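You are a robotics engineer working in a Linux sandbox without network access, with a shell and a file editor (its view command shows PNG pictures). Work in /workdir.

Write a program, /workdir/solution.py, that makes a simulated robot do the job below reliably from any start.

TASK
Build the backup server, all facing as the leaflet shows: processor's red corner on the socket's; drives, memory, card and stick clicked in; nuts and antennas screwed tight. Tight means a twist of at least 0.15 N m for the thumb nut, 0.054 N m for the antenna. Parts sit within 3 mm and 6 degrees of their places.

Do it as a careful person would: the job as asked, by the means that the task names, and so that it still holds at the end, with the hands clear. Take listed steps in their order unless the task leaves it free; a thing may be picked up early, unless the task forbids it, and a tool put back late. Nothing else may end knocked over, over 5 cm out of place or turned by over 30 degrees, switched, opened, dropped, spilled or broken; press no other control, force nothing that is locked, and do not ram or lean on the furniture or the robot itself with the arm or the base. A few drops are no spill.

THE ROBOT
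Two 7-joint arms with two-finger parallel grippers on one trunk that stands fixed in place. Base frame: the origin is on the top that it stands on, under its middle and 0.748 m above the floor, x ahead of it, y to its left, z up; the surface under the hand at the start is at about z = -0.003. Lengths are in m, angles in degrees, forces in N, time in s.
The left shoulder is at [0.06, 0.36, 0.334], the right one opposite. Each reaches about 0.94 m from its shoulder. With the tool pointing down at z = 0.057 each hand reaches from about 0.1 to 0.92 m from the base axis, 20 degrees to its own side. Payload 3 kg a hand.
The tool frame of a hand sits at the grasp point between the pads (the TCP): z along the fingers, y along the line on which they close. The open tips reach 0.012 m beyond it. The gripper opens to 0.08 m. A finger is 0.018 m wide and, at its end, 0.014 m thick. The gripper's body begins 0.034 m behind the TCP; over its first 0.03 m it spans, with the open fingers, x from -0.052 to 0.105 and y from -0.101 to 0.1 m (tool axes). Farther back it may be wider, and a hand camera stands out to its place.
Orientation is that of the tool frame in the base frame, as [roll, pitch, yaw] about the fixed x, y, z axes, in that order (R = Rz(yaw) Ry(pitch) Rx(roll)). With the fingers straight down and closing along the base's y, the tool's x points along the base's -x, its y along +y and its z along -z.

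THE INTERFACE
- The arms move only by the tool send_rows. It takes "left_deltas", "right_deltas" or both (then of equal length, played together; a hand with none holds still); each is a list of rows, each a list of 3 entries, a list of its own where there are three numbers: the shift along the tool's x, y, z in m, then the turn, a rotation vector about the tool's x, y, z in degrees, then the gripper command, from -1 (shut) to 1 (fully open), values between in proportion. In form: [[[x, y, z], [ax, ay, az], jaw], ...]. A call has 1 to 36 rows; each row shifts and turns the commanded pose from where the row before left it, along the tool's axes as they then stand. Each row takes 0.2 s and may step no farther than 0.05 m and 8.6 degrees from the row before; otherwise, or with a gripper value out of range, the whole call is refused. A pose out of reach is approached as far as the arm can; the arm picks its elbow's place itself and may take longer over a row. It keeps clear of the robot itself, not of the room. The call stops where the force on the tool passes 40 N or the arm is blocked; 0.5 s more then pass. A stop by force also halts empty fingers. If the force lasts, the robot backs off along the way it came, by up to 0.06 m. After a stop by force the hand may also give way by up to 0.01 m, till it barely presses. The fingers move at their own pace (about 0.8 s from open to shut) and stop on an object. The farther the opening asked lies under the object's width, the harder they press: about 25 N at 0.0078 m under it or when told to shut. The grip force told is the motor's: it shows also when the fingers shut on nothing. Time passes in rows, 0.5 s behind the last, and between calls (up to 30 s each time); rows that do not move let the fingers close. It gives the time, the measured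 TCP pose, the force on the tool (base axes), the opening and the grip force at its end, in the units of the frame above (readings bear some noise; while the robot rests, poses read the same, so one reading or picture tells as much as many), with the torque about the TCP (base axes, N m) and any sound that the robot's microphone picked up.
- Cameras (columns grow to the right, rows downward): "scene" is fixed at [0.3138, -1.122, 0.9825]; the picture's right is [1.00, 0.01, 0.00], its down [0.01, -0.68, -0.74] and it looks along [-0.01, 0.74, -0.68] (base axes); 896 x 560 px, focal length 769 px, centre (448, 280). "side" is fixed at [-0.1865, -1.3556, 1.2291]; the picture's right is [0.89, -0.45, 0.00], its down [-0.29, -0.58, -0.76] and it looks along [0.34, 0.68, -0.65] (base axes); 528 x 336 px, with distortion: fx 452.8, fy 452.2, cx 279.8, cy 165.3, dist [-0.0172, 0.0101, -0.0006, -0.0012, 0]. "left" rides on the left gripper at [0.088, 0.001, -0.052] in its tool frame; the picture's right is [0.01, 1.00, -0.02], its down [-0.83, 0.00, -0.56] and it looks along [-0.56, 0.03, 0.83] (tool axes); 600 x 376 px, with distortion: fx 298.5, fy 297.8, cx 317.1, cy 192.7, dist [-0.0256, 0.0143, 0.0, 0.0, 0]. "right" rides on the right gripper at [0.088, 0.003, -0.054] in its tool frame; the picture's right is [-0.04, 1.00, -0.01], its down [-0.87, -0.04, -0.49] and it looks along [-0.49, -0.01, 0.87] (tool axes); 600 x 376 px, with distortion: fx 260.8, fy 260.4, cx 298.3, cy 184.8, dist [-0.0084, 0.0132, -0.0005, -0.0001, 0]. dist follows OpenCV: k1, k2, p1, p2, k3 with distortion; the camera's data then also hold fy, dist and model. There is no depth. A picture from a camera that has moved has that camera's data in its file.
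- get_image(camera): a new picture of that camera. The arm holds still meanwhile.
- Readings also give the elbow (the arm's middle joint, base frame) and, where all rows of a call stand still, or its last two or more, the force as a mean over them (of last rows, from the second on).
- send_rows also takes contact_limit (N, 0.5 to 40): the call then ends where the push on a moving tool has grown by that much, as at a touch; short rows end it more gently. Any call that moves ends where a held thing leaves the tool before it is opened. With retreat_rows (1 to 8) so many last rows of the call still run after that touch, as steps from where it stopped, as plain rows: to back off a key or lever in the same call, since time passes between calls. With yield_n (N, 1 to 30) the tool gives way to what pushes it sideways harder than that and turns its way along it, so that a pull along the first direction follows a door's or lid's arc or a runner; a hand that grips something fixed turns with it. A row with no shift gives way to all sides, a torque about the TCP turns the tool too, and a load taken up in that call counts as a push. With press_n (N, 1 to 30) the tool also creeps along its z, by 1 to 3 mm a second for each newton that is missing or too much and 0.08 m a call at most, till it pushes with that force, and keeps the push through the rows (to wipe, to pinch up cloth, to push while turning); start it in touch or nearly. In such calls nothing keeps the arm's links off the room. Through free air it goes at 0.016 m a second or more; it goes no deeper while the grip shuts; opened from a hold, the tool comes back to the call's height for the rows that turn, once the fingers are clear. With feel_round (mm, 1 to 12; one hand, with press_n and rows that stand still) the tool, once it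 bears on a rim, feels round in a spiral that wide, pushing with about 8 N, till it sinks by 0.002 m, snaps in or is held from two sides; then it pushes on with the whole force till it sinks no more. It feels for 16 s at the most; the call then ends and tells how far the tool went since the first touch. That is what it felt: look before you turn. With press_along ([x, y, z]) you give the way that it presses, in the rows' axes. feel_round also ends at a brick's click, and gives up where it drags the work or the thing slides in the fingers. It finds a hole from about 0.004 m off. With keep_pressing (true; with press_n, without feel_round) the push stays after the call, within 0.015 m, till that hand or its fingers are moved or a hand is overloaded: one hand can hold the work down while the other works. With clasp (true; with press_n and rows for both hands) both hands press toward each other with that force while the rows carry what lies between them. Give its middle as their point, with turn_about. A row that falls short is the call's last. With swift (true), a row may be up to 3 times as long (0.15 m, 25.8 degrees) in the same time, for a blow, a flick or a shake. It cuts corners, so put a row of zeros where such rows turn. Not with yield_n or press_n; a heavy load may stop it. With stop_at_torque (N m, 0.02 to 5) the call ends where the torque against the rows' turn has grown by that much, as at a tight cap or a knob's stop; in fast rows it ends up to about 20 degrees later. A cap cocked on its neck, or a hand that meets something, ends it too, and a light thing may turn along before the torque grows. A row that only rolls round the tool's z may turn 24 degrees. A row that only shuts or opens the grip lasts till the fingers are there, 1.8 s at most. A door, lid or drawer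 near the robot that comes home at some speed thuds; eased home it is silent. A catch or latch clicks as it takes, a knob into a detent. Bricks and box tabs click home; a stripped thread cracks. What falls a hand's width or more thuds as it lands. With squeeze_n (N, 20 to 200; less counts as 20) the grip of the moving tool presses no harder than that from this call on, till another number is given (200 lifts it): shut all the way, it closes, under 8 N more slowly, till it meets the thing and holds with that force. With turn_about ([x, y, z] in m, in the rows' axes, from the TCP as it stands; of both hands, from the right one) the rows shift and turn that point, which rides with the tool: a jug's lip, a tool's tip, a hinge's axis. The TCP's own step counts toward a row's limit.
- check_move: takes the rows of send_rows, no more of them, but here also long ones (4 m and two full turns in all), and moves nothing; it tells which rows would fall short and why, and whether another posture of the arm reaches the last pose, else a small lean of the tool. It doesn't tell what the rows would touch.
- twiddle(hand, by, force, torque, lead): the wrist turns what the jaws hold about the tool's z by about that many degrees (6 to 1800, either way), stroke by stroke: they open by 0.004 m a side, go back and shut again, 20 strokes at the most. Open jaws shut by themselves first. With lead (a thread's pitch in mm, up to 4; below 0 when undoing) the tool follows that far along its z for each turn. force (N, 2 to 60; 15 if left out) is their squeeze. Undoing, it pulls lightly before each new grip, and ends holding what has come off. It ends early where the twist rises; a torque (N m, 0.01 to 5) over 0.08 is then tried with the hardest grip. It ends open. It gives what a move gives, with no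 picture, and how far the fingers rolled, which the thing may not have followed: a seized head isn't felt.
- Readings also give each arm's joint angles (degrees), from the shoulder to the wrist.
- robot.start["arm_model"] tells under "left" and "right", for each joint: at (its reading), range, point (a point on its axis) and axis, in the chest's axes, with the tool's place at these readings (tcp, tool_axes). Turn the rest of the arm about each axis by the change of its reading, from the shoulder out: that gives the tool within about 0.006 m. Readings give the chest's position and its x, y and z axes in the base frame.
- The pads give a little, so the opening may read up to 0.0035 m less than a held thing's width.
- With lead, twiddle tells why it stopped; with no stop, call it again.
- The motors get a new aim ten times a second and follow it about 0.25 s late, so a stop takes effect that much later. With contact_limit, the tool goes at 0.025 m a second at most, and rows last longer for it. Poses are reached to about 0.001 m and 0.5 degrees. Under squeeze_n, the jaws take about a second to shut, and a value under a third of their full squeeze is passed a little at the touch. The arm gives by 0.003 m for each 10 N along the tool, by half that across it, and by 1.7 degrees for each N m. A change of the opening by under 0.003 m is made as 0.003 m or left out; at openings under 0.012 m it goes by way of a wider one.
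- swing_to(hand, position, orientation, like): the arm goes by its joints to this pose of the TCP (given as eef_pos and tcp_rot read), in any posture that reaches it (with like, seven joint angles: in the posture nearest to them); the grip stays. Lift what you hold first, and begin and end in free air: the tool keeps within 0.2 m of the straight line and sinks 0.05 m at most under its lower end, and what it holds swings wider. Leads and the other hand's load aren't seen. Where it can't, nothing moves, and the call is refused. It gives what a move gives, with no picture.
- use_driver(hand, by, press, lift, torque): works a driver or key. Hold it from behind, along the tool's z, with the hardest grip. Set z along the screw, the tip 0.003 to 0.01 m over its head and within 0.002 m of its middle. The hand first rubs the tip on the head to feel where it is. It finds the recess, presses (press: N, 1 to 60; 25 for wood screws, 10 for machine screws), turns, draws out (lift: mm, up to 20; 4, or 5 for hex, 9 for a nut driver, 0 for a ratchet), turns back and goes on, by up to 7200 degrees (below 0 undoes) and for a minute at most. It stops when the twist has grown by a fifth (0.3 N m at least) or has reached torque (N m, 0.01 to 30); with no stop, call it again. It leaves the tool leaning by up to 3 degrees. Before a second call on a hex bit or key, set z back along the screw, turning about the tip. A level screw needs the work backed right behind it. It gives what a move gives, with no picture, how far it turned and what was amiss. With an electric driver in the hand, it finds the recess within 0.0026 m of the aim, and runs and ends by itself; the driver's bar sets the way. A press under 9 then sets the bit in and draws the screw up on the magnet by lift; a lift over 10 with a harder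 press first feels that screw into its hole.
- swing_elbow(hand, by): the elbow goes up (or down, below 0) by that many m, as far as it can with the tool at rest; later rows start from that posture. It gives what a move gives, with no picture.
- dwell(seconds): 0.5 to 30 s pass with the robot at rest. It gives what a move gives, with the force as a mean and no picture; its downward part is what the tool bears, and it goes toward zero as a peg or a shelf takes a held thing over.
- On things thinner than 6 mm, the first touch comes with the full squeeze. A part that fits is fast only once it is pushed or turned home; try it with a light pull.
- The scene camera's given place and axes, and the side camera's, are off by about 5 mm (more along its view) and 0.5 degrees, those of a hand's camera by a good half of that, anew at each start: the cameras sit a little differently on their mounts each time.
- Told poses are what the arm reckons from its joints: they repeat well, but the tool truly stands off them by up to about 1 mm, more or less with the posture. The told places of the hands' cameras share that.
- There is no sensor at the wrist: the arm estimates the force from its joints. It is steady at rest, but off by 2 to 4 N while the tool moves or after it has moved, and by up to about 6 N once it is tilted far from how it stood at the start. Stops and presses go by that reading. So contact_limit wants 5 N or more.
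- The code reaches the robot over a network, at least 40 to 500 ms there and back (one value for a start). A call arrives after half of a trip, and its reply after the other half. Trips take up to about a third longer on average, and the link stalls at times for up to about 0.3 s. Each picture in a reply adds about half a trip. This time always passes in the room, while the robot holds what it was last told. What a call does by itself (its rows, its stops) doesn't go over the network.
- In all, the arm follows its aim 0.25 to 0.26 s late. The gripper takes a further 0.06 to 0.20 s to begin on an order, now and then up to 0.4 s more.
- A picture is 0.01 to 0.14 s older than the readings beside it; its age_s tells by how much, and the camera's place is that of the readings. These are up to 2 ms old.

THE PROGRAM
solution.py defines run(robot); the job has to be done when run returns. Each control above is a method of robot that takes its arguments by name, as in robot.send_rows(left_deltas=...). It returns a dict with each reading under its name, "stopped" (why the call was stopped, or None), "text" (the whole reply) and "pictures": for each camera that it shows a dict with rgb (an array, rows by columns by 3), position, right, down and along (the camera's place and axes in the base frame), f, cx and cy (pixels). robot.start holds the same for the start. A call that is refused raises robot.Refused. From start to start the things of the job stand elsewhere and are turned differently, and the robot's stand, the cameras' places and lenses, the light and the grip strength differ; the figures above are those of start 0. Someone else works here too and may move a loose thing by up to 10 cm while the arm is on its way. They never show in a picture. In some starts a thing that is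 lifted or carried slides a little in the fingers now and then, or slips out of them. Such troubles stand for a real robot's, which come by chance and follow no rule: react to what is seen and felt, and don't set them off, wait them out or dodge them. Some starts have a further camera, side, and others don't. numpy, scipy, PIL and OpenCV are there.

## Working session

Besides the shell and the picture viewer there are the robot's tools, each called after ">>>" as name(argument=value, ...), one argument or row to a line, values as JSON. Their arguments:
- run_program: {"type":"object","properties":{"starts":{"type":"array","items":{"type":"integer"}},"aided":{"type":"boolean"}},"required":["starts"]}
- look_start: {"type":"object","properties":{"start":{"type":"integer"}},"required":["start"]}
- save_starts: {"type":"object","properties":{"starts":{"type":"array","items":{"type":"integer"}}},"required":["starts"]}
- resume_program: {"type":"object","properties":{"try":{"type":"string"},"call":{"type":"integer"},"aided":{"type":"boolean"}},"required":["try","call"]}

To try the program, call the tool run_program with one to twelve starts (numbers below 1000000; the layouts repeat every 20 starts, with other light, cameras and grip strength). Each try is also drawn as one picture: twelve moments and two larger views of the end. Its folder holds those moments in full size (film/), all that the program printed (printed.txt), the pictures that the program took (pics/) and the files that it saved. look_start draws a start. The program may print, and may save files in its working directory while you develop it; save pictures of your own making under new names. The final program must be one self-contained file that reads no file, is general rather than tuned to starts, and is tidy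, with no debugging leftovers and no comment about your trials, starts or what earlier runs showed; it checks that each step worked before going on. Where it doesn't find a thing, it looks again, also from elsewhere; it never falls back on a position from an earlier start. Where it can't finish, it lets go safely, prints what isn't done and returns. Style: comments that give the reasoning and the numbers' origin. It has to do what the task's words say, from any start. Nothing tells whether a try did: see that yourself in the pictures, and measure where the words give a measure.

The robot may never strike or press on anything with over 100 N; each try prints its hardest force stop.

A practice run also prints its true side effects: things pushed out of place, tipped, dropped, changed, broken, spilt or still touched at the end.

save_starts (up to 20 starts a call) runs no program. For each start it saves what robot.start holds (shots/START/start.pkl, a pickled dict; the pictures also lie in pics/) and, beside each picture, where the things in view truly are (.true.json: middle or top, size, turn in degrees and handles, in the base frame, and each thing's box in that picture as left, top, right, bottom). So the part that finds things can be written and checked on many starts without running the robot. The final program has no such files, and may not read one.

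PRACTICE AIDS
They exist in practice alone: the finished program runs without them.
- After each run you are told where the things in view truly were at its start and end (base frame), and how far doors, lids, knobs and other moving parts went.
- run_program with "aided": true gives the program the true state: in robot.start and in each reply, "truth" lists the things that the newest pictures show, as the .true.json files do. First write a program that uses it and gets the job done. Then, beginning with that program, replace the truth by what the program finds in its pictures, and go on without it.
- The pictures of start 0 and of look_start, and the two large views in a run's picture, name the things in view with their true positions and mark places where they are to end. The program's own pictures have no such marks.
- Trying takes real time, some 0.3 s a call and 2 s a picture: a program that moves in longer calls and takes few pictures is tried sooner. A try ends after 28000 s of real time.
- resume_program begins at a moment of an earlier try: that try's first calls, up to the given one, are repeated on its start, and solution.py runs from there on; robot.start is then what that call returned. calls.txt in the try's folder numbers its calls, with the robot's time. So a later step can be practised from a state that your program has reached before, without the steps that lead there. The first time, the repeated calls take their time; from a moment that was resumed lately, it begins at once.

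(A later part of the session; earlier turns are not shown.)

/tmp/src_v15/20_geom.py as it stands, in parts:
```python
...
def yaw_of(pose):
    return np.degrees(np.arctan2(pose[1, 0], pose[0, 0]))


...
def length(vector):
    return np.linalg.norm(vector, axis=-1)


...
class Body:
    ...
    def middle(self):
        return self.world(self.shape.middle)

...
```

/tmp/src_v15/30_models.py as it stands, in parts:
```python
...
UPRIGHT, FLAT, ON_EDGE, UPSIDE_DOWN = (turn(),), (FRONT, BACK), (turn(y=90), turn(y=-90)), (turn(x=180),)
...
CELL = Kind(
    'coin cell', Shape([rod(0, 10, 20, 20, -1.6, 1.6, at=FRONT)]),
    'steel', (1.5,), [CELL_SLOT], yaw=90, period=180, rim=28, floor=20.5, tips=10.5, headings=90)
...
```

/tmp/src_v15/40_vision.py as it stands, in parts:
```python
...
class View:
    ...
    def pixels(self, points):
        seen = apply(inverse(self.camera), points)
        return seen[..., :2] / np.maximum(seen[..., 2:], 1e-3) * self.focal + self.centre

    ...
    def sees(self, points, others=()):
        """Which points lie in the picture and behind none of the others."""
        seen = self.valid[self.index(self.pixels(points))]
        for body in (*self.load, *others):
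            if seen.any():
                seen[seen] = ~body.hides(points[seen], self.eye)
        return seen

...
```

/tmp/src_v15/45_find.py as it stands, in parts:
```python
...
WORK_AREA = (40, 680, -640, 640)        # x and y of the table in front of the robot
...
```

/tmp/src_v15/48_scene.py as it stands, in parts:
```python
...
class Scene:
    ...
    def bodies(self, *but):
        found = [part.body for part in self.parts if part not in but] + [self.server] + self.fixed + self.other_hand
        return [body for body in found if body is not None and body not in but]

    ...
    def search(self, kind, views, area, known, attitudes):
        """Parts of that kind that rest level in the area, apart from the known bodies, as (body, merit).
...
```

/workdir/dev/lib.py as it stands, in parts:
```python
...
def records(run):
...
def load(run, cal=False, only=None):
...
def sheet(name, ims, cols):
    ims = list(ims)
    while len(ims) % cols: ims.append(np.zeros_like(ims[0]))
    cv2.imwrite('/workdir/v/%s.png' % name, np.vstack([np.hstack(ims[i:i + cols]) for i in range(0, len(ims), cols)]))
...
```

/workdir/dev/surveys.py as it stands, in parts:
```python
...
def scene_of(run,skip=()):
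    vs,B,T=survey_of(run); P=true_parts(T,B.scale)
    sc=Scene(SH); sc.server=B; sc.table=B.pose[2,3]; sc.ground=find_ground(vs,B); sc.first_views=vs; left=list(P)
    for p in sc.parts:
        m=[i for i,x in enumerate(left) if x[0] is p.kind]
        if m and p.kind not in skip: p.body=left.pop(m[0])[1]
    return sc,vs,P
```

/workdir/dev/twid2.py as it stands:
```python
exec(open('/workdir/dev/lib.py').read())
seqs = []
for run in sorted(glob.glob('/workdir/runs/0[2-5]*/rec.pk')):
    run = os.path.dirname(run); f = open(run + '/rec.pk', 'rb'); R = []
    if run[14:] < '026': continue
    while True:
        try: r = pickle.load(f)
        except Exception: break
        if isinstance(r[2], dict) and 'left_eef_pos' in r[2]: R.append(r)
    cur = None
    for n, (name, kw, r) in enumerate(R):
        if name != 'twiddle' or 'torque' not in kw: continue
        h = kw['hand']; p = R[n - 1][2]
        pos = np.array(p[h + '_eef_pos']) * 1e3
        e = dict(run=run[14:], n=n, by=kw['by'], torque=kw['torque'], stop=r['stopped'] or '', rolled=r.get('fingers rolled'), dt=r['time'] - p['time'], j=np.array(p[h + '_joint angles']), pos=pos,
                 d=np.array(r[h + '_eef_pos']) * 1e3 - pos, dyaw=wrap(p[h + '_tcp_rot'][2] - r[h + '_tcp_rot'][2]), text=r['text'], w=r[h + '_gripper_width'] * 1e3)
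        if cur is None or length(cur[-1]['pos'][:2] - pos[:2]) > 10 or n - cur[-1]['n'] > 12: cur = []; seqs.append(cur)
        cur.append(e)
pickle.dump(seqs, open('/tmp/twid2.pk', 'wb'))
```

```bash
cd /workdir && sed -i "s/e = dict(run=run\[14:\], n=n,/e = dict(run=run[14:], n=n, h=h, F=np.array(r[h + '_force']), Fp=np.array(p[h + '_force']), j1=np.array(r[h + '_joint angles']), prev=R[n - 1][0],/" dev/twid2.py && python3 dev/twid2.py; cat > /tmp/b.py <<'E'
import pickle, numpy as np, collections
S = pickle.load(open('/tmp/twid2.pk','rb'))
def code(e): return 'T' if 'torque asked' in e['stop'] else 's' if 'slip' in e['stop'] else 'F' if 'force on' in e['stop'] else 'x' if e['stop'] else '.'
S = [s for s in S if s[0]['run'] >= '034']
rows = []
for s in S:
    e = s[-1]; side = 1 if e['h'] == 'left' else -1
    own, other = (np.hypot(e['pos'][0] - 60, e['pos'][1] - k * side * 360) for k in (1, -1))
    rows.append((own, other, e['j'][3], e['pos'][0], max(np.linalg.norm(x['d'][:2]) for x in s), len(s)))
    if e['pos'][0] < 185: print(e['run'], e['h'][0], ''.join(map(code, s)), e['by'], round(e['torque'], 2), e['j'].round().astype(int), e['pos'].round(), round(own), round(other), 'maxjump %.1f' % rows[-1][4], sum(x['prev'] == 'swing_elbow' for x in s))
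R = np.array(rows)
for lo, hi in ((0, 360), (360, 390), (390, 420), (420, 450), (450, 480), (480, 550), (550, 900)):
    m = (R[:, 0] >= lo) & (R[:, 0] < hi); far = R[:, :2].max(1)
    print(lo, hi, m.sum(), 'elbow', R[m, 2].min(), R[m, 2].max(), 'jump>2', (R[m, 4] > 2).sum(), 'if far arm', ((far >= lo) & (far < hi)).sum())
E
python3 /tmp/b.py
```

```text
039_start163 l ..........TT 90 0.25 [ 16  20  50 148 -41  24 -60] [178. -50.  79.] 427 331 maxjump 2.1 1
039_start166 r ..TT 120 0.09 [  10   12   63  149  -24   27 -118] [159.  63. 121.] 434 313 maxjump 1.8 0
039_start168 l ...TT 90 0.09 [ 49  28  29 118 -21  39  14] [ 181. -216.  122.] 589 188 maxjump 0.6 0
039_start169 l x 120 0.25 [-27 -16 113 157  44  22  14] [148.  -6.  87.] 376 365 maxjump 0.1 0
039_start169 l ..............x 120 0.25 [-15  24  80 156 -54  30  82] [148.  -5. 102.] 376 365 maxjump 2.0 8
039_start169 l ..............x 120 0.25 [-15  27  80 156 -57  32  85] [148.  -5. 101.] 376 366 maxjump 2.0 9
039_start169 l ....T.T.TT 40 0.25 [ -9  28  73 155 -61  31 -28] [147.  -5.  86.] 375 366 maxjump 1.2 2
039_start171 l ............TT 90 0.25 [ 22  24  47 144 -41  26 -61] [164. -79.  76.] 451 300 maxjump 1.5 0
039_start174 l .TT 120 0.09 [ 50  10  26 145 -10  26  52] [164. -88. 115.] 460 291 maxjump 0.6 0
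039_start174 r .TT 120 0.09 [  32   -4   44  163    9   20 -141] [159. -11. 115.] 362 384 maxjump 1.4 1
039_start176 l ..TT 90 0.25 [ 16  22  52 149 -47  24 -56] [149. -47.  73.] 417 325 maxjump 0.5 1
040_start182 r ..............TT 40 0.25 [  5  20  63 154 -48  24 -89] [145.  23.  84.] 393 347 maxjump 1.9 1
040_start189 l .TT 40 0.25 [  1  18  64 157 -48  22 -37] [146.  -4.  81.] 374 366 maxjump 1.0 1
040_start190 l .TT 120 0.25 [ 18  16  51 151 -34  22  69] [164. -44.  87.] 417 333 maxjump 0.9 1
040_start196 l .F 90 0.25 [ 13  24  55 148 -51  26 -54] [150. -49.  73.] 419 324 maxjump 0.9 1
040_start196 l .TT 90 0.25 [ 14  24  54 149 -50  26 -54] [148. -48.  73.] 418 324 maxjump 1.0 1
041_start202 r ...................TT 40 0.25 [  6  19  62 154 -46  23 -90] [142.  22.  84.] 391 348 maxjump 1.3 1
041_start203 l ................TT 90 0.25 [ 17  21  49 148 -42  23 -60] [178. -49.  76.] 426 332 maxjump 3.1 1
041_start206 r ..TT 120 0.09 [   2   18   69  148  -35   30 -110] [159.  63. 120.] 435 313 maxjump 0.4 0
041_start208 l ....TT 90 0.09 [ 50  28  28 118 -21  39  14] [ 181. -216.  122.] 588 188 maxjump 0.6 0
041_start210 l ....TT 120 0.25 [ 19  15  50 152 -33  22  68] [165. -42.  87.] 415 335 maxjump 1.5 2
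041_start211 l .............TT 90 0.25 [122  20 -40 145  34  23  66] [162. -78.  76.] 450 300 maxjump 1.6 7
041_start215 r ...TT 120 0.09 [  -5  -26   87  162   56   32 -174] [183. -38. 112.] 345 416 maxjump 1.3 3
041_start216 l .TT 90 0.25 [ 12  25  56 148 -52  26 -53] [150. -47.  71.] 417 326 maxjump 3.4 1
046_start242 r .........TT 40 0.25 [ 11  17  58 155 -41  21 -65] [146.  22.  82.] 392 349 maxjump 2.3 1
046_start246 r ..TT 120 0.09 [  32    7   43  150  -12   25 -126] [158.  64. 120.] 435 312 maxjump 1.0 0
046_start249 l ...TT 120 0.25 [ -6  24  70 156 -57  27  85] [148.  -6.  84.] 376 365 maxjump 3.0 3
046_start251 l ......TT 90 0.25 [ 22  24  47 144 -43  26 -60] [164. -78.  75.] 450 300 maxjump 2.1 2
046_start256 l .....TT 90 0.25 [ 19  20  50 150 -44  22 -59] [150. -46.  73.] 415 327 maxjump 1.2 1
050_start246 r ..TT 120 0.09 [  30    7   44  150  -12   26 -127] [158.  64. 121.] 435 312 maxjump 1.3 0
050_start283 l ..............TT 90 0.25 [  5  27  60 147 -53  30 -52] [178. -48.  79.] 425 333 maxjump 1.9 15
050_start286 r ..TT 120 0.09 [  28    8   46  150  -13   26 -125] [158.  64. 120.] 435 312 maxjump 1.2 0
050_start290 l .....TT 120 0.25 [131  15 -50 151  32  22  23] [166. -43.  87.] 416 334 maxjump 1.3 4
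050_start291 l .......TT 90 0.25 [ 22  24  48 144 -42  26 -60] [165. -76.  76.] 449 302 maxjump 1.7 2
051_start302 r ................TF 40 0.25 [  3  21  64 154 -48  25 -89] [146.  24.  85.] 393 347 maxjump 2.6 1
051_start302 r TT 40 0.25 [  2  25  66 153 -56  27 -83] [134.  21.  80.] 388 347 maxjump 0.7 1
051_start303 l ........TT 90 0.25 [ 141   27  -58  147   53   28 -127] [179. -50.  77.] 427 332 maxjump 1.3 9
051_start306 r ..TT 120 0.09 [  30    7   44  150  -12   26 -127] [159.  63. 121.] 435 313 maxjump 0.4 0
051_start309 l .........TT 40 0.25 [ -2  20  67 156 -51  24 -35] [147.  -6.  83.] 376 365 maxjump 2.5 2
051_start315 r ...TT 120 0.09 [  -5  -26   87  162   56   32 -174] [184. -38. 112.] 345 417 maxjump 1.2 3
0 360 13 elbow 161.9 173.6 jump>2 0 if far arm 0
360 390 21 elbow 153.2 163.0 jump>2 7 if far arm 9
390 420 50 elbow 148.5 157.7 jump>2 3 if far arm 34
420 450 43 elbow 143.0 152.2 jump>2 3 if far arm 21
450 480 47 elbow 139.0 146.3 jump>2 4 if far arm 31
480 550 46 elbow 125.4 139.9 jump>2 2 if far arm 92
550 900 33 elbow 97.7 126.7 jump>2 1 if far arm 66
```

```bash
cd /workdir && cat > /tmp/c.py <<'E'
exec(open('/workdir/dev/lib.py').read())
for run in ('040_start196', '051_start312', '040_start185', '051_start302'):
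    R = [r for r in records('/workdir/runs/' + run) if isinstance(r[2], dict) and 'left_eef_pos' in r[2]]
    for n, (name, kw, r) in enumerate(R):
        if name == 'twiddle' and 'force on' in (r['stopped'] or ''):
            h = kw['hand']; print(run)
            for name, kw, r in R[n - 5:n + 3]:
                print(' ', name[:8], len(kw.get(h + '_deltas', [])), r['time'], (np.array(r[h + '_eef_pos']) * 1e3).round(1), np.round(r[h + '_tcp_rot'], 1), np.round(r[h + '_joint angles']).astype(int), 'F', r[h + '_force'], 'w', round(r[h + '_gripper_width'] * 1e3, 1), r[h + '_grasp_force'], (r['stopped'] or '')[-130:-80])
E
python3 /tmp/c.py
```

```text
040_start196
  swing_el 0 939.6 [149.9 -48.9  73.5] [-180.     0.1   12.3] [  8  29  60 148 -57  30 -50] F [-2.0, 0.8, -1.7] w 29.0 0.1 
  twiddle 0 947.2 [149.6 -48.7  73.3] [-180.     0.1  -77.8] [   1   36   66  146  -66   37 -135] F [-0.6, -1.3, -0.6] w 31.0 0.0 
  send_row 1 948.5 [149.6 -48.7  73.3] [-180.     0.1  -77.8] [   1   36   66  146  -66   37 -135] F [-0.6, -1.3, -0.6] w 27.8 0.1 
  send_row 4 950.0 [149.6 -48.8  73.4] [179.9   0.3  13. ] [ 13  24  55 148 -50  26 -54] F [0.8, 0.2, -0.8] w 27.8 0.0 
  send_row 1 950.8 [149.7 -48.8  73.4] [179.9   0.3  12.5] [ 13  24  55 148 -51  26 -54] F [0.7, -0.4, -0.9] w 27.8 0.0 
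  twiddle 0 951.8 [149.8 -47.9  73.6] [-179.9    0.2   12.4] [ 13  24  56 149 -50  26 -54] F [-0.1, 0.5, -3.6] w 19.1 30.5 the force on the tool passed its limit at 123 N (t
  send_row 1 954.7 [148.6 -48.3  71.9] [179.9   0.2  12.4] [ 13  25  55 148 -51  26 -54] F [0.8, 0.9, -1.0] w 29.0 0.0 
  send_row 1 956.1 [148.6 -48.2  71.9] [179.9   0.2  12.4] [ 13  25  55 148 -51  26 -54] F [0.8, 0.8, -1.1] w 26.1 0.1 
051_start312
  twiddle 0 832.2 [217.8  28.7  87.2] [179.8   0.   40.7] [-26  33  77 156 -67  35 -29] F [-2.0, 0.4, 0.8] w 34.6 0.1 
  send_row 1 833.5 [217.8  28.7  87.1] [179.8   0.   40.7] [-26  33  77 156 -67  35 -29] F [-2.0, 0.4, 0.8] w 30.7 0.0 
  send_row 6 835.3 [217.6  28.   87.4] [179.9   0.  160.8] [-11  12  67 160 -37  19  72] F [1.9, -2.1, -0.3] w 30.7 0.0 
  send_row 1 836.1 [217.6  27.9  87.3] [179.8  -0.1 160.3] [-11  13  67 160 -38  19  72] F [1.4, -2.3, -0.4] w 30.7 0.0 
  swing_el 0 837.4 [217.7  27.9  87.2] [179.8   0.  160.3] [-24  29  76 156 -63  32  89] F [-0.7, 2.3, 1.7] w 30.7 0.1 
  twiddle 0 838.4 [217.6  28.7  87.1] [179.8   0.  160.3] [-24  29  76 156 -63  32  89] F [1.4, 0.8, 0.7] w 21.8 30.8 the force on the tool passed its limit at 44 N (t
  send_row 1 839.8 [217.6  28.7  87.1] [179.8   0.  160.3] [-24  29  76 156 -63  32  89] F [1.4, -0.6, 0.2] w 30.7 0.1 
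  send_row 1 841.0 [217.6  28.7  87.1] [179.8   0.  160.3] [-24  29  76 156 -63  32  89] F [1.3, -0.7, 0.2] w 27.6 0.0 
040_start185
  send_row 8 1025.7 [295.4 -70.5 103.8] [-179.9    0.1 -173.9] [ 23   1  28 161  -1  18  46] F [-3.8, -1.4, 1.2] w 7.3 44.2 
  send_row 1 1027.2 [295.9 -70.1 104. ] [-179.9    0.1 -173.9] [ 23   1  28 161  -1  18  46] F [-0.9, 0.7, -0.1] w 16.3 0.1 
  send_row 8 1029.4 [295.6 -70.5 104.7] [179.8   0.    6.2] [  20    0   31  161   -1   19 -134] F [0.8, 0.3, -0.7] w 16.3 0.0 
  send_row 1 1030.2 [296.1 -69.9 104.9] [179.8   0.    5.8] [  20    1   31  161   -1   19 -134] F [0.9, 0.1, 0.3] w 16.3 0.1 
  swing_el 0 1032.6 [296.  -70.1 104.4] [-180.     0.2    5.9] [-42  25  82 157 -53  31 -98] F [0.4, 0.3, -0.3] w 16.3 0.1 
  twiddle 0 1040.1 [291.4 -77.4 102.6] [ 179.8   -0.5 -114.4] [-43   3  92 162  -8  19  -9] F [-1.1, 1.4, -1.2] w 8.9 0.0 the force on the tool passed its limit at 42 N (t
  send_row 1 1041.1 [291.3 -77.5 102.6] [ 179.9   -0.5 -114.4] [-43   3  92 162  -8  19  -9] F [-0.1, 0.2, -1.0] w 16.8 0.1 
  send_row 1 1042.3 [291.3 -77.5 102.6] [ 179.9   -0.5 -114.4] [-43   3  92 162  -8  19  -9] F [-0.4, 0.3, -1.2] w 12.7 0.0 
051_start302
  send_row 1 1705.6 [145.4  23.1  84.9] [180.    0.4  21.1] [  3  21  65 154 -48  25 -90] F [-1.0, 0.4, 1.6] w 29.8 0.1 
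  twiddle 0 1718.4 [145.7  22.8  85.3] [-179.9    0.3    7.1] [  5  19  63 154 -45  24 -78] F [2.0, 0.2, 2.0] w 30.6 0.0 
  send_row 1 1720.1 [145.7  22.8  85.3] [-179.9    0.3    7.2] [  5  19  63 154 -45  24 -78] F [2.0, 0.2, 1.9] w 27.5 0.1 
  send_row 2 1721.2 [145.6  22.8  85.2] [-179.9    0.3   20.7] [  3  21  65 154 -48  25 -89] F [0.4, 0.1, 2.3] w 27.5 0.0 
  send_row 1 1722.2 [145.5  23.7  85.1] [180.    0.3  20.6] [  3  21  64 154 -48  25 -89] F [0.1, 0.1, 2.5] w 27.5 0.1 
  twiddle 0 1730.1 [144.5  21.3  87.8] [179.7   0.4   7.7] [  4  18  65 154 -44  24 -79] F [0.7, -1.9, -4.2] w 18.9 35.5 the force on the tool passed its limit at 172 N (t
  send_row 1 1734.7 [134.   22.5  84.7] [-179.9    0.7    8.3] [  5  19  64 154 -46  24 -77] F [1.2, -0.4, 2.0] w 28.6 0.1 the force on the tool passed its limit at 221 N (t
  send_row 1 1735.9 [133.9  21.3  84.9] [-179.9    0.7    8.2] [  5  19  64 155 -46  24 -77] F [1.8, -0.7, 1.4] w 24.5 0.0 
```

```bash
cd /workdir && cat src/45_find.py && sed -n 60,153p src/30_models.py
```

```text
# ---------------------------------------------------------------------------------------------
# Finding things
# ---------------------------------------------------------------------------------------------

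WORK_AREA = (40, 680, -640, 640)        # x and y of the table in front of the robot
LIKELY, SURE = 0.32, 0.55               # shares of an outline: clutter bears out a quarter of any
MAP_STEP = 2                            # about a pixel and a half in the survey


def level(area, z, step=MAP_STEP):
    x, y = np.meshgrid(np.arange(area[0], area[1] + 1, step), np.arange(area[2], area[3] + 1, step))
    return np.dstack([x, y, np.full(x.shape, float(z))])


def area_round(point, reach):
    return point[0] - reach, point[0] + reach, point[1] - reach, point[1] + reach


def read_map(values, area, points):
    return sample(values, (points[..., :2] - area[::2]) / MAP_STEP, cv2.INTER_LINEAR)


def turned_pattern(pattern, yaw):
    middle = (len(pattern) - 1) / 2
    return cv2.warpAffine(np.float32(pattern), cv2.getRotationMatrix2D((middle, middle), -yaw, 1), pattern.shape)


def overlay(views, grid, colour):
    """How much of the colour the pictures agree on at the grid's points, and where two or more see."""
    pixels = [view.pixels(grid) for view in views]
    valid = np.array([view.valid[view.index(at)] for view, at in zip(views, pixels)])
    tints = np.array([view.tint(at, colour) for view, at in zip(views, pixels)])
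    count = np.float32(np.maximum(valid.sum(0), 1))
    mean = (valid * tints).sum(0) / count
    return mean - 0.7 * np.sqrt((valid * (tints - mean) ** 2).sum(0) / count), count > 1


def find_server(views):
    """The server, to some 4 mm: the bare green of its board is looked for in a map from above."""
    grid = level((0, 640, -440, 440), PRINT_TOP - 4, 4)
    green = np.float32(ramp(overlay(views, grid, 'green')[0], -0.1, 0.4))
    points, sky, tried = level((-180, 180) * 2, 0, 4).reshape(-1, 3), 1e4 * UP, []
    for scale in (0.93, 0.97, 1.01, 1.05):
        under, over = (SERVER.hides(points / scale + (PRINT_TOP + up) * UP, sky).reshape(91, 91) for up in (-1, 1))
        for yaw in range(0, 360, 2):
            match = cv2.matchTemplate(green, turned_pattern(under & ~over, yaw), cv2.TM_CCOEFF_NORMED)
            _, score, _, (column, row) = cv2.minMaxLoc(match)
            tried.append((score, *grid[row + 45, column + 45, :2], yaw, scale))
    _, x, y, yaw, scale = max(tried)
    return Body(SERVER, shift(x, y, -4) @ turn(z=yaw), scale)


def find_leaflet(views, table):
    """The leaflet, which the hands must keep clear of, by the two dark pictures in its lowest row."""
    strip = level((-400, 400, 4, 96), 0, 4)
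    x, y, _ = np.moveaxis(level((-200, 200, 4, 96), 0, 4), 2, 0)
    dark = np.float32((abs(x - 119) < 56) & (abs(y - 46) < 35) | (abs(x + 42) / 60 + abs(y - 50) / 36 < 1))
    tried = []
    for ahead, yaw in itertools.product(range(400, 680, 10), range(-20, 21, 5)):
        pose = shift(ahead, 0, table) @ turn(z=yaw)
        match = cv2.matchTemplate(overlay(views, apply(pose @ LEAN_BACK, strip), 'black')[0], dark, cv2.TM_CCOEFF_NORMED)
        tried.append((match.max(), pose @ shift(y=200 - 4 * match.argmax())))
    return fit(Body(LEAFLET, max(tried, key=lambda pair: pair[0])[1]), views, leeway(6, 2, 0, 3))[0]


def balance(server, views):
    """Take the tops of the memory slots as each camera's white."""
    spots = server.world([(x + dx, y + dy, MEMORY.rim + 0.2)
                          for x, y in MEMORY_SLOTS for dx in range(-30, 31, 10) for dy in (-4, 4)])
    for mount in {view.mount for view in views}:
        colours = [view.rgb[view.index(view.pixels(spots[view.sees(spots, [server])]))]
                   for view in views if view.mount is mount]
        mount.white = np.median(np.vstack(colours + [mount.white]), axis=0)


def find_ground(views, server):
    """A map of the work area: 1 on table and mats, 0 on the trays, the leaflet and the robot.

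    Table and mats are pale and warm. Patches of that under 20 mm do not count, and holes in it under
    140 mm are what stands there. It fades out at its border, where a tray's rim could pass for a part.
    """
    grid = level(WORK_AREA, server.pose[2, 3] + MAT / 2)
    warm, seen = overlay(views, grid, 'warm')
    usual = np.median(warm[seen])
    bare = seen & (warm > min(0.35 * usual, 0.25)) & (warm < usual + 1.3) | (Body(TRAY, server.pose, 1.1).distance(grid) < 10)
    small, large = (cv2.getStructuringElement(cv2.MORPH_ELLIPSE, (size // MAP_STEP + 1,) * 2) for size in (20, 140))
    _, patches = cv2.connectedComponents(cv2.morphologyEx(np.uint8(bare), cv2.MORPH_OPEN, small))
    wide = (patches > 0) & (np.bincount(patches.flat)[patches] * MAP_STEP ** 2 > 120 ** 2)
    ground = cv2.morphologyEx(np.pad(np.uint8(wide), 40), cv2.MORPH_CLOSE, large)
    return ramp(cv2.distanceTransform(ground, cv2.DIST_L2, 3)[40:-40, 40:-40] * MAP_STEP, 5, 30)


def guesses(body, colour, depths, views, area, weight):
    """Likely places of the body (shifted level and turned about the vertical), with their contrast.

    A point on the body has its colour from all sides; a point in the air beside it only from some.
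    So the pictures are laid over each other in planes some `depths` under its top, and these maps
    are searched for its cross-sections. They have to stand out to both sides, as no mere edge does.
    """
    top, reach = body.corners[:, 2].max(), length(body.corners[:, :2]).max()
    places, half = level(area, 0), MAP_STEP * int(reach / MAP_STEP + 6)
    yaws = np.arange(0, 180, np.degrees(1.5 * MAP_STEP / reach))
    match = np.zeros((len(yaws), 2, *places.shape[:2]), np.float32)
    for depth in depths:
        agreed, seen = overlay(views, level(area, top - depth), colour)
        weight = weight * cv2.erode(np.uint8(seen), np.ones((7, 7)))
        around = level((-half, half) * 2, top - depth)
        outside = body.distance(around) / MAP_STEP
        inner, rim = ramp(outside, 0.5, -0.5), (outside > 1) & (outside < 4)
        for j, side in enumerate((rim & (around[..., 1] >= 0), rim & (around[..., 1] <= 0))):
            for i, yaw in enumerate(yaws):
                match[i, j] += cv2.filter2D(agreed, -1, turned_pattern(inner / inner.sum() - side / side.sum(), yaw))
    match = match.min(1) * np.float32(weight / len(depths))
    peaks, found = match.max(0), []
    for i, j in np.argwhere((peaks == cv2.dilate(peaks, np.ones((9, 9)))) & (peaks > 0.15)):
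        pose = shift(*places[i, j]) @ turn(z=yaws[match[:, i, j].argmax()])
        on, off = (read_map(agreed, area, apply(pose, around[None, zone]))
                   for zone in (inner > 0.9 * inner.max(), (outside > 2.5) & (outside < 5.5)))
        contrast = min(peaks[i, j], on.mean() - np.percentile(off, 88))
        if contrast > 0.08:
            found.append((body.at(pose @ body.pose), contrast))
    return found


def resting(kind, scale, attitude, z):
    """A part in that attitude, lengthwise along x, with its middle over the origin and its lowest point at z."""
    long, wide, _ = np.ptp(apply(attitude, kind.shape.corners), axis=0)
    body = Body(kind.shape, turn(z=90 * (wide > long + 1)) @ attitude, scale)
    return body.at(shift(*-body.middle[:2], z - body.bottom) @ body.pose)


def holder_of(body):
    """The wooden holder round a standing part's foot, or the processor's pedestal: its walls are 4 mm thick."""
    long, wide, high = body.shape.high
    return Body(Shape([block(0, 0, 2 * long + 8, 2 * wide + 8, -9, min(0.35 * high, 20))]), body.pose, body.scale)


def stands_in(body, holder):
    return length((body.middle - holder.middle)[:2]) < 8 and abs(body.pose[2, 2]) > 0.95


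def stands_free(body, others, margin=-1):
    """Whether the body is neither in nor under another."""
    return not any(body.gap(other) < margin or other.hides(body.middle[None], 1e4 * UP)[0] for other in others)


def tinted(body, colour, spots, normal, views, others):
    """For each picture of a face: a weight for how well it shows, and how much more of the colour the first spots have."""
    for view in views:
        weight = min(280 * unit(view.eye - body.middle) @ body.pose[:3, :3] @ normal / length(view.eye - body.middle), 1)
        if weight > 0.15:
            tints = [view.tint(view.pixels(points[None]), colour)[0, view.sees(points, [body, *others])]
                     for points in map(body.world, spots)]
            if all(map(len, tints)):
                yield weight, np.median(tints[0]) - sum(map(np.median, tints[1:]))


def front_shown(kind, body, views, others):
    """The pictures' votes on whether the red corner, chip or label is where the body has it: above 0 if so.

    A near picture from straight ahead gives some 0.3 either way, one from aside or afar less.
    """
    normal, halfway = (UP, 0.25) if kind is PROCESSOR else (FRONT[:3, 2], 0.6)
    return sum(weight * np.clip(more - halfway, -0.4, 0.4)
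               for weight, more in tinted(body, 'red', kind.front, normal, views, others))


def reversal_shown(kind, body, views, others):
    """The votes for an underside on the body's top, or its contacts, plug or label at its other end."""
    if kind.underside:
        return sum(weight * np.clip(more - 0.2, -0.3, 0.3)
                   for weight, more in tinted(body, kind.underside[0], kind.underside[1:], UP, views, others))
    votes = 0.0
    for side in (-1, 1) if kind.ends else ():
        spots = [lattice(kind.shape.high[0] * np.linspace(-0.5, 0.5, 5), side * (kind.shape.high[1] + 0.3), height)
                 for height in kind.ends]
        votes -= sum(weight * more for weight, more in tinted(body, 'red', spots, (0, side, 0), views, others)
                     if abs(more) > 0.3)                # a drive's plain back says nothing
    return votes


def likenesses(kind, body, end_for_end=False):
    """The body in each of its turns that leave its outline as it is."""
    middle = shift(*kind.shape.middle[2] * body.scale * UP)
    return [body.at(body.pose @ middle @ turn(y=180 * end_for_end) @ turn(z=angle) @ inverse(middle))
            for angle in range(0, 360, 90 if kind is PROCESSOR else min(kind.period, 180))]


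def faced(kind, body, views, others, fallen=False, trust=0.0):
    """The body turned so that it faces as the pictures show it, with `trust` votes for the way that it faces now.

    Only what has fallen can be the other way up.
    """
    ways_up = [likenesses(kind, body, end_for_end) for end_for_end in {False, fallen or lean_of(body.pose) > 20}]
    turned = min(ways_up, key=lambda turned: reversal_shown(kind, turned[0], views, others))
    if kind.front: faced.note = [round(float(front_shown(kind, one, views, others)), 2) for one in turned] #dev
    if not kind.front:
        return turned[0]
    return max(turned, key=lambda one: front_shown(kind, one, views, others) + trust * (one is turned[0]))

class Kind:
    """A sort of part."""

    name: str
    shape: Shape
    colour: str             # by which it stands out ...
    depths: tuple           # ... this far under its top
    places: list            # of its seats on the server
    yaw: float              # on the server, as the leaflet shows it
    period: int             # the turn after which it looks the same
    rim: float              # the height of its bottom where it first meets its seat,
    floor: float            # and where it is home
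    tips: float             # how far over its bottom the fingertips stay, clear of holder and seat
    headings: int           # the hand can take it at each multiple of this turn
    fallen: tuple = FLAT    # how else it may lie
    mouth: float = 4.5      # how far under the rim it sinks without force, at least
    clicks: bool = False
    thread: tuple = (0, 0)  # the least and the most degrees by which a screwed part is run down
    tight: float = 0.0      # the twist in N m that the task asks of a screwed part
    front: tuple = ()       # two sets of points that tell how it faces: the first is the redder one
    ends: tuple = ()        # two heights that tell which way up it is: its faces are redder at the first
    underside: tuple = ()   # a colour, where its underside alone has that, and where to compare with (else with white)

    @property
    def depth(self):
        return self.rim - self.floor

    @property
    def entry(self):
        """So far under the rim it counts as in its seat: about halfway between the two cases."""
        return 0.55 * self.mouth


PROCESSOR = Kind(
    'processor', Shape([block(0, 0, 37.5, 37.5, 0, 2, 'b'), block(0, 0, 34.8, 34.8, 2, 5.2, 'tb'),
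                        mark([(-17, -17, 5.2), (-5, -17, 5.2), (-17, -5, 5.2)])]),
    'steel', (0.5,), [SOCKET], yaw=0, period=360, rim=26.5, floor=23, tips=0.4,
    headings=90, fallen=(), mouth=3.2, front=([(-13.5, -13.5, 5.8)], [(-4, -4, 5.8)]),
    underside=('green', lattice((-6, 6), (-6, 6), 5.8)))
MEMORY = Kind(
    'memory module', Shape([block(0, 0, 68, 3, 0, 32), *(mark(oblong(x, 19.8, 12.2, 14.5, 1.6), at=face)
                                                         for x in (-24, -8, 8, 24) for face in (FRONT, BACK))], 3),
    'teal', (1.5,), MEMORY_SLOTS, yaw=0, period=180, rim=29, floor=21, tips=13,
    headings=90, mouth=2.0, clicks=True, ends=(2.5, 29.5))
CARD = Kind(
    'network card', Shape([block(0, 0, 54, 3, 0, 48), block(0, 27, 25.5, 23, 1.5, 4, 't', FRONT)]),
    'red', (3,), [CARD_SLOT], yaw=90, period=360, rim=29, floor=21, tips=27,
    headings=90, mouth=2.0, clicks=True, ends=(45.5, 2.5),
    front=(lattice((-20, 20), -1.8, (24, 34, 43)), lattice((-7, 7), -4.3, (24, 33))))
CELL = Kind(
    'coin cell', Shape([rod(0, 10, 20, 20, -1.6, 1.6, at=FRONT)]),
    'steel', (1.5,), [CELL_SLOT], yaw=90, period=180, rim=28, floor=20.5, tips=10.5, headings=90)
HEAT_SINK = Kind(
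    'heat sink', Shape([block(0, 0, 88, 48, 0, 4), *(mark(ring(x, 0, 6.8, 4, 12)) for x in (-36, 36)),
                        *(block(4.8 * k, 0, 2, 48, 4, 28, 'ts' if abs(k) == 5 else 't') for k in range(-5, 6))], 4),
    'steel', (24.5,), [SOCKET], yaw=0, period=180, rim=80, floor=28.5, tips=8,
    headings=180, fallen=FLAT + UPSIDE_DOWN)
FAN = Kind(
    'cooling fan', Shape([block(0, 0, 88, 50, 0, 12), *(mark(ring(x, 0, size, 0, 12 if x else 24), at=face)
                                                        for x, size in ((0, 44.4), (0, 18), (-36, 7), (36, 7))
                                                        for face in (shift(z=12), *UPSIDE_DOWN))], 3),
    'black', (1,), [SOCKET], yaw=0, period=180, rim=80, floor=56.5, tips=2, headings=180,
    underside=('black', lattice((-4, 0, 4), 0, 12.2), lattice((-3, 0, 3), (-5.5, 5.5), 12.2)))      # a strut over its hub
NUT = Kind(
    'thumb nut', Shape([rod(0, 0, 22, 22, 4, 16), rod(0, 0, 12, 12, 0, 4, 'sb'), mark(ring(0, 0, 5.5, 16, 12))]),
    'yellow', (2,), STUDS, yaw=0, period=30, rim=80, floor=68.5, tips=5,
    headings=30, fallen=FLAT + UPSIDE_DOWN, thread=(1440, 2160), tight=0.15)
ANTENNA = Kind(
    'antenna', Shape([rod(0, 0, 12, 8, 14, 100, 'ts'), rod(0, 0, 12, 12, 0, 14, 'sb')], 4),
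    'black', (8, 60), POSTS, yaw=0, period=30, rim=39, floor=30.3, tips=78,
    headings=30, thread=(720, 720), tight=0.054)
STICK = Kind(
    'boot stick', Shape([block(0, 0, 17.2, 7.4, 13, 51.5), block(0, 0, 12, 4.5, 0, 13, 'sb')]),
    'yellow', (4,), [STICK_SLOT], yaw=0, period=180, rim=32, floor=21, tips=38,
    headings=90, fallen=FLAT + ON_EDGE, mouth=3.8, clicks=True, ends=(45, 6.5))
DRIVE = Kind(
    'hard drive', Shape([block(0, 0, 70, 9.5, 0, 100), mark(oblong(0, 68, 58, 48, 4.8), at=FRONT)], 3),
    'steel', (1,), BAYS, yaw=90, period=360, rim=56, floor=20.5, tips=80,
    headings=90, fallen=FLAT + ON_EDGE, clicks=True, ends=(64, 36),
    front=(lattice((-22, 0, 22), -5.1, (55, 80, 87)), lattice((-25, 0, 25), 0, 100.3)))
LEAFLET_ORDER = [PROCESSOR, MEMORY, CARD, CELL, HEAT_SINK, FAN, NUT, ANTENNA, STICK, DRIVE]
PLAINEST_FIRST = [FAN, HEAT_SINK, MEMORY, DRIVE, CARD, STICK, ANTENNA, PROCESSOR, NUT, CELL]

# The hand in the tool's frame (a finger from its pad outwards), and its camera in its own.
TIP = 12
FINGER = Shape([block(0, 7, 18, 14, -6, TIP), Piece(oblong(0, 20, 21, 12, -22), oblong(0, 10, 18, 8, -6)),
                block(0, 20, 27, 28, -36, -24)])
PALM = Shape([Piece(oblong(0, 0, 62, 206, -105), oblong(0, 0, 38, 200, -34)), block(-36, 0, 34, 44, -82, -43.5),
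              rod(0, 0, 96, 96, -270, -105), block(0, 0, 40, 190, -150, -105)])
CAMERA = Shape([block(0, 0, 28, 28, -26, 2), block(0, 45, 10, 62, -20, -8)])
COLUMN = Shape([rod(0, 0, 160, 160, -340, 60)])         # under a shoulder; the robot keeps the hands off it
# The trunk's foot, plate and pole, with the 8 mm at which the arms begin to swerve.
TRUNK = Shape([rod(0, 0, 126, 126, 0, 90), block(-12, 0, 200, 66, 80, 118),
               block(0, 0, 50, 50, 0, 500, at=shift(z=100) @ turn(y=-14))])
```

```bash
cd /workdir && grep -n -E "cell|TROUBLE|DRAG|closer" runs/051_start303/log.txt | cut -c1-190 | head -70; cat dev/surveys.py
```

```text
17:100   found coin cell 0.27 0 None
30:142   TROUBLE it is not home
33:163   closer 0.5 [210. -67.  17.]
82:328 == coin cell None 541s
84:385   closer 0.36 [280. 334.   0.]
88:397   closer 0.22 [309. -16.  30.]
89:416   closer 0.2 [ 243. -410.    3.]
94:422   found coin cell 0.35 (array([-1.  ,  0.56]), array([ 245.5, -415.2,   -8.5,   -0. ,    0. ,   89.7]), '[660.1  27.9   7.9] y-4 t0')
152:534   TROUBLE the fingers do not get round it
153:537 == coin cell [ 245. -418.    1.] 862s
164:570   TROUBLE the fingers do not get round it
165:573 == coin cell [ 246. -418.    1.] 914s
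167:582   DRAG [-35.   0.   0.] 40 [ 246. -418.    1.]
168:588   TROUBLE it had to be drawn into the open
169:591 == coin cell None 960s
171:609   closer 0.45 [ 246. -418.   21.]
176:616   closer 0.32 [ 294. -306.    9.]
179:628   closer 0.32 [ 239. -313.   17.]
184:634   found coin cell 0.45 (array([-1.  ,  0.56]), array([ 243.8, -435.8,    1.2,  -69.5,  -69.1,  -69.5]), '[  7.8 -26.9 671. ] y-47 t0')
199:671   DRAG [34. -9.  0.] 20 [ 244. -426.    1.]
200:677   TROUBLE it had to be drawn into the open
201:680 == coin cell None 1140s
203:702   closer 0.54 [ 244. -418.    2.]
208:709   closer 0.35 [ 294. -318.   19.]
211:721   closer 0.3 [ 344. -309.    5.]
213:736   found coin cell 0.45 (array([-1.  ,  0.57]), array([ 245.6, -406.1,    1.7,   66.8,  -67.3,   71.7]), '[  43.9   19.1 -659.5] y-19 t0')
229:772   DRAG [30. 17.  0.] 20 [ 246. -416.    2.]
230:782   TROUBLE it had to be drawn into the open
231:785 == coin cell None 1374s
233:807   closer 0.5 [ 247. -428.    3.]
238:814   closer 0.28 [ 338. -313.   19.]
240:829   closer 0.11 [ 265. -110.   18.]
241:844   found coin cell 0.29 (array([-1.  ,  0.54]), array([ 248.5, -409.4,   -3.8,   34.7,  -38.5,   85.4]), '[ 458.1   28.5 -477.1] y-7 t0')
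243:901   closer 0.45 [ 246. -416.   21.]
248:911   closer 0.29 [280. 333.   0.]
252:926   closer 0.27 [ 343. -293.   16.]
254:945   found coin cell 0.31 (array([-1.  ,  0.57]), array([ 247.8, -417.4,   -8.4,    0. ,   -0. ,   89.3]), '[662.1  34.4   7.7] y-3 t0')
256:953   DRAG [-35.   0.   0.] 40 [ 248. -417.    1.]
257:959   TROUBLE it had to be drawn into the open
258:962 == coin cell None 1699s
260:980   closer 0.45 [ 248. -417.   21.]
265:987   closer 0.29 [ 243. -313.   18.]
270:993   closer 0.19 [ 341. -304.    1.]
272:1008   found coin cell 0.28 (array([-1.  ,  0.42]), array([ 230.3, -306.4,   17.5,  -42.7,  100. , -100. ]), '[-391.7    8.5 -397.9] y40 t0')
274:1065   closer 0.45 [ 248. -417.   21.]
279:1075   closer 0.35 [222. 244.   9.]
283:1088   closer 0.31 [280. 330.   0.]
287:1100   found coin cell 0.39 (array([0.32, 0.64]), array([221.9, 244.1,  -1.2,   0. ,   0. ,  85.9]), '[0.8 0.9 0.5] y0 t0')
388:1569   closer 0.55 [ 453. -389.   39.]
389:1584   closer 0.44 [ 382. -297.    4.]
390:1599   closer 0.33 [ 332. -301.    4.]
exec(open('/workdir/dev/lib.py').read())
SURVEYS=[survey_run(s) for s in range(20)]+[r for r in sorted(glob.glob('/workdir/runs/0*')) if int(r.split('/')[-1][:3])>=15 and os.path.exists(r+'/cal.pk')]
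def survey_of(run):
    old=int(run.split('/')[-1][:3])<10
    if old: views,mounts,T=load(run,cal=True); vs=views[2:9]+views[14:21]
    else:
        n=int([l for l in open(run+'/log.txt') if 'leaflet' in l][0].split()[0]); views,mounts,_=load(run,cal=True,only=range(n+1)); vs=views[4:22]; T=[]
        for v in views:
            for t in v.truth or []:
                if 'centre' in t and not any(k['name']==t['name'] and length(np.subtract(k['centre'],t['centre']))<.004 for k in T): T.append(t)
    balance(load.server,views[2:]); return vs,load.server,T
SH=[np.array([60,360*s,334.]) for s in (1,-1)]
def scene_of(run,skip=()):
    vs,B,T=survey_of(run); P=true_parts(T,B.scale)
    sc=Scene(SH); sc.server=B; sc.table=B.pose[2,3]; sc.ground=find_ground(vs,B); sc.first_views=vs; left=list(P)
    for p in sc.parts:
        m=[i for i,x in enumerate(left) if x[0] is p.kind]
        if m and p.kind not in skip: p.body=left.pop(m[0])[1]
    return sc,vs,P
```

```bash
cd /workdir && for f in runs/0[345]*/log.txt; do grep -m1 "found coin cell" $f | awk -v f=${f:5:12} '{print $5, f}'; done | sort -n | head -14 | tr '\n' ';'; echo; grep -h -E "found .* None$" runs/0[345]*/log.txt | head; cat > /tmp/d.py <<'E'
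exec(open('/workdir/dev/surveys.py').read())
run = '/workdir/runs/' + sys.argv[1]
sc, vs, P = scene_of(run, [CELL])
true = [b for k, b in P if k is CELL]; print([b.middle for b in true], sc.table)
for att in (UPRIGHT, CELL.fallen):
    for b, m in sorted(sc.search(CELL, vs, WORK_AREA, sc.bodies(), att), key=lambda p: -p[1])[:5]: print(round(m, 2), np.array(b.note), b.middle.round(), round(yaw_of(b.pose)))
    print()
near = sorted([v for v in vs if v.sees(true[0].corners).all()], key=lambda v: length(v.eye - true[0].middle))[:6]
sheet('a', [cv2.resize(cv2.getRectSubPix(np.ascontiguousarray(np.uint8(v.rgb[:, :, ::-1])), (50, 50), tuple(v.pixels(true[0].middle))), None, fx=5, fy=5, interpolation=cv2.INTER_CUBIC) for v in near], 3)
E
python3 /tmp/d.py 051_start303
```

```text
0.27 051_start303;0.32 038_start143;0.38 042_start211;0.39 039_start172;0.39 040_start192;0.4 044_start211;0.41 033_start81/;0.41 041_start211;0.42 039_start166;0.43 038_start144;0.44 051_start309;0.45 033_start92/;0.46 033_start88/;0.46 035_start134;
275   found memory module 0.28 0 None
332   found memory module 0.25 0 None
354   found memory module 0.27 0 None
411   found memory module 0.25 0 None
433   found memory module 0.24 0 None
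490   found memory module 0.25 0 None
512   found memory module 0.23 0 None
569   found memory module 0.3 0 None
591   found memory module 0.25 0 None
648   found memory module 0.27 0 None
[array([221.  , 245.  ,   8.64])] -9.117846199569353
0.16 [0.1  0.28] [606. 591.   9.] -106
0.16 [0.1  0.27] [607. 593.   1.] 70
0.11 [0.12 0.17] [ 217. -459.    0.] 168
0.07 [0.09 0.13] [ 237. -451.    1.] -129

0.21 [0.23 0.25] [115. 592.   0.] 48
0.21 [0.23 0.24] [115. 593.   0.] 5
0.19 [0.22 0.29] [111. 596.  -8.] -143
0.19 [0.22 0.29] [111. 596.  -8.] 127
0.08 [0.14 0.11] [ 279. -456.   -7.] 130
```

View /workdir/v/a.png

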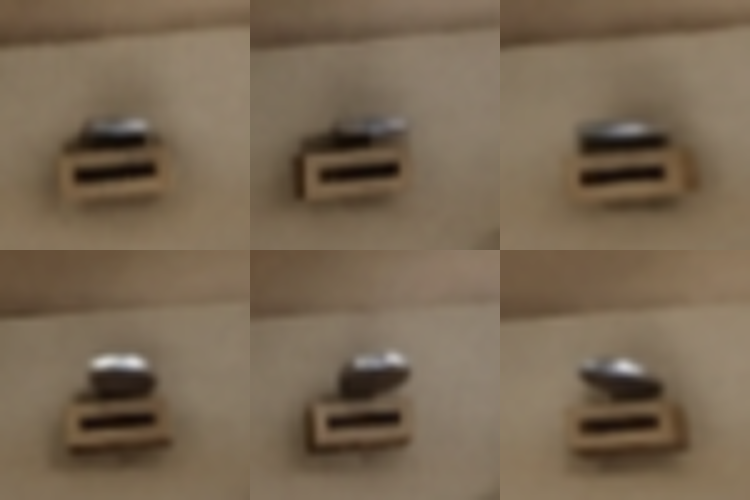

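```bash
cd /workdir && sed -n 1,110p src/40_vision.py
```

```text
# ---------------------------------------------------------------------------------------------
# Pictures, and fitting shapes to the edges in them
# ---------------------------------------------------------------------------------------------

# Hues drift by some 20 degrees, so a colour is only a direction among the logarithms of R, G and B.
COLOURS = {'red': (1, -0.8, -0.2), 'teal': (-1, 0.7, 0.3), 'green': (-0.7, 1, -0.3), 'yellow': (0.3, 0.7, -1),
           'steel': (-1.1, -0.7, 2), 'warm': (1.2, 0.8, -2), 'black': (-0.3, -0.3, 0)}


def ramp(value, zero, one):
    return np.clip((value - zero) / (one - zero), 0, 1)


class Mount:
    """Where a camera sits on its hand: as told, and the error of that once it is measured."""

    def __init__(self):
        self.readings, self.told, self.error = [], np.eye(4), np.eye(4)
        self.white = np.full(3, 130.0)

    def note(self, reading):
        """The tool's angles are told to 0.1 degrees only, so the mean of many readings is kept."""
        if len(self.readings) < 12:
            self.readings.append(reading)
            self.told = shift(*np.median(self.readings, axis=0)[:3, 3])
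            self.told[:3, :3] = Rotation.from_matrix(np.array(self.readings)[:, :3, :3]).mean().as_matrix()

    @property
    def pose(self):
        return self.told @ self.error


def fingers(tool, width):
    return [Body(FINGER, tool @ turn(z=angle) @ shift(y=width / 2)) for angle in (0, 180)]


def sample(image, pixels, how=cv2.INTER_CUBIC):
    pixels = np.float32(pixels)
    return cv2.remap(image, pixels[..., 0], pixels[..., 1], how, borderMode=cv2.BORDER_REPLICATE)


class View:
    """A hand camera's picture, freed of distortion; what the fingers cover is not valid."""

    def __init__(self, picture, mount, tool, width):
        self.mount = mount
        self.focal = np.array([picture['f'], picture.get('fy', picture['f'])])
        self.centre = np.array([picture['cx'], picture['cy']]) - 0.5    # told from the pixel's corner
        lens = np.array([[self.focal[0], 0, self.centre[0]], [0, self.focal[1], self.centre[1]], [0, 0, 1]])
        size = picture['rgb'].shape[1::-1]
        u, v = cv2.initUndistortRectifyMap(lens, np.float64(picture.get('dist', np.zeros(5))), None, lens, size,
                                           cv2.CV_32FC1)
        plain = sample(np.float32(picture['rgb']), np.dstack([u, v]), cv2.INTER_LANCZOS4)
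        self.rgb = cv2.GaussianBlur(plain.clip(0, 255), (0, 0), 0.6)
        self.valid = np.pad(((u > 3) & (v > 3) & (u < size[0] - 4) & (v < size[1] - 4))[3:-3, 3:-3], 3)
        self.told = shift(*1000 * np.asarray(picture['position']))
        self.told[:3, :3] = Rotation.from_matrix(np.c_[picture['right'], picture['down'], picture['along']]).as_matrix()
        self.slack = np.eye(4)          # what the arm's reckoning is off by in this one posture
        self.load = []                  # what the hand carries hides a part of the picture, too
        mount.note(inverse(tool) @ self.told)
        covered = np.zeros(self.valid.shape, np.uint8)
        for finger in fingers(self.tool, width):
            for corners in finger.world(FINGER.corners).reshape(-1, 8, 3):
                cv2.fillConvexPoly(covered, cv2.convexHull(np.int32(self.pixels(corners).clip(-5e3, 5e3))), 1)
        self.valid &= cv2.dilate(covered, np.ones((11, 11), np.uint8)) == 0

    @property
    def camera(self):
        return self.told @ self.mount.error @ self.slack

    @property
    def eye(self):
        return self.camera[:3, 3]

    @property
    def tool(self):
        return self.told @ inverse(self.mount.told)

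    def pixels(self, points):
        seen = apply(inverse(self.camera), points)
        return seen[..., :2] / np.maximum(seen[..., 2:], 1e-3) * self.focal + self.centre

    def index(self, pixels):
        whole = np.clip(np.round(pixels), 0, np.array(self.valid.shape[::-1]) - 1).astype(int)
        return whole[..., 1], whole[..., 0]

    def tint(self, pixels, colour):
        """How much of that colour the picture has at the pixels: 0 for white."""
        rgb = sample(self.rgb, pixels, cv2.INTER_LINEAR) + 8        # keeps the grain out of the dark
        return np.maximum(np.log(rgb / np.float32(self.mount.white + 8)) @ np.float32(COLOURS[colour]), -1)

    def sees(self, points, others=()):
        """Which points lie in the picture and behind none of the others."""
        seen = self.valid[self.index(self.pixels(points))]
        for body in (*self.load, *others):
            if seen.any():
                seen[seen] = ~body.hides(points[seen], self.eye)
        return seen

    def outline(self, body, others=()):
        """The numbers of the body's edge points that show here."""
        shape = body.shape
        towards = unit(body.local(self.eye) - shape.points)
        one, other = (towards * shape.one).sum(1), (towards * shape.other).sum(1)
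        shown = np.flatnonzero(np.where(shape.crease, np.maximum(one, other) > 0.1, (one > 0) != (other > 0)))
        lifted = body.world(shape.points[shown] + 0.5 * (shape.one[shown] + shape.other[shown]))
        return shown[self.sees(lifted, [body, *others])]
```

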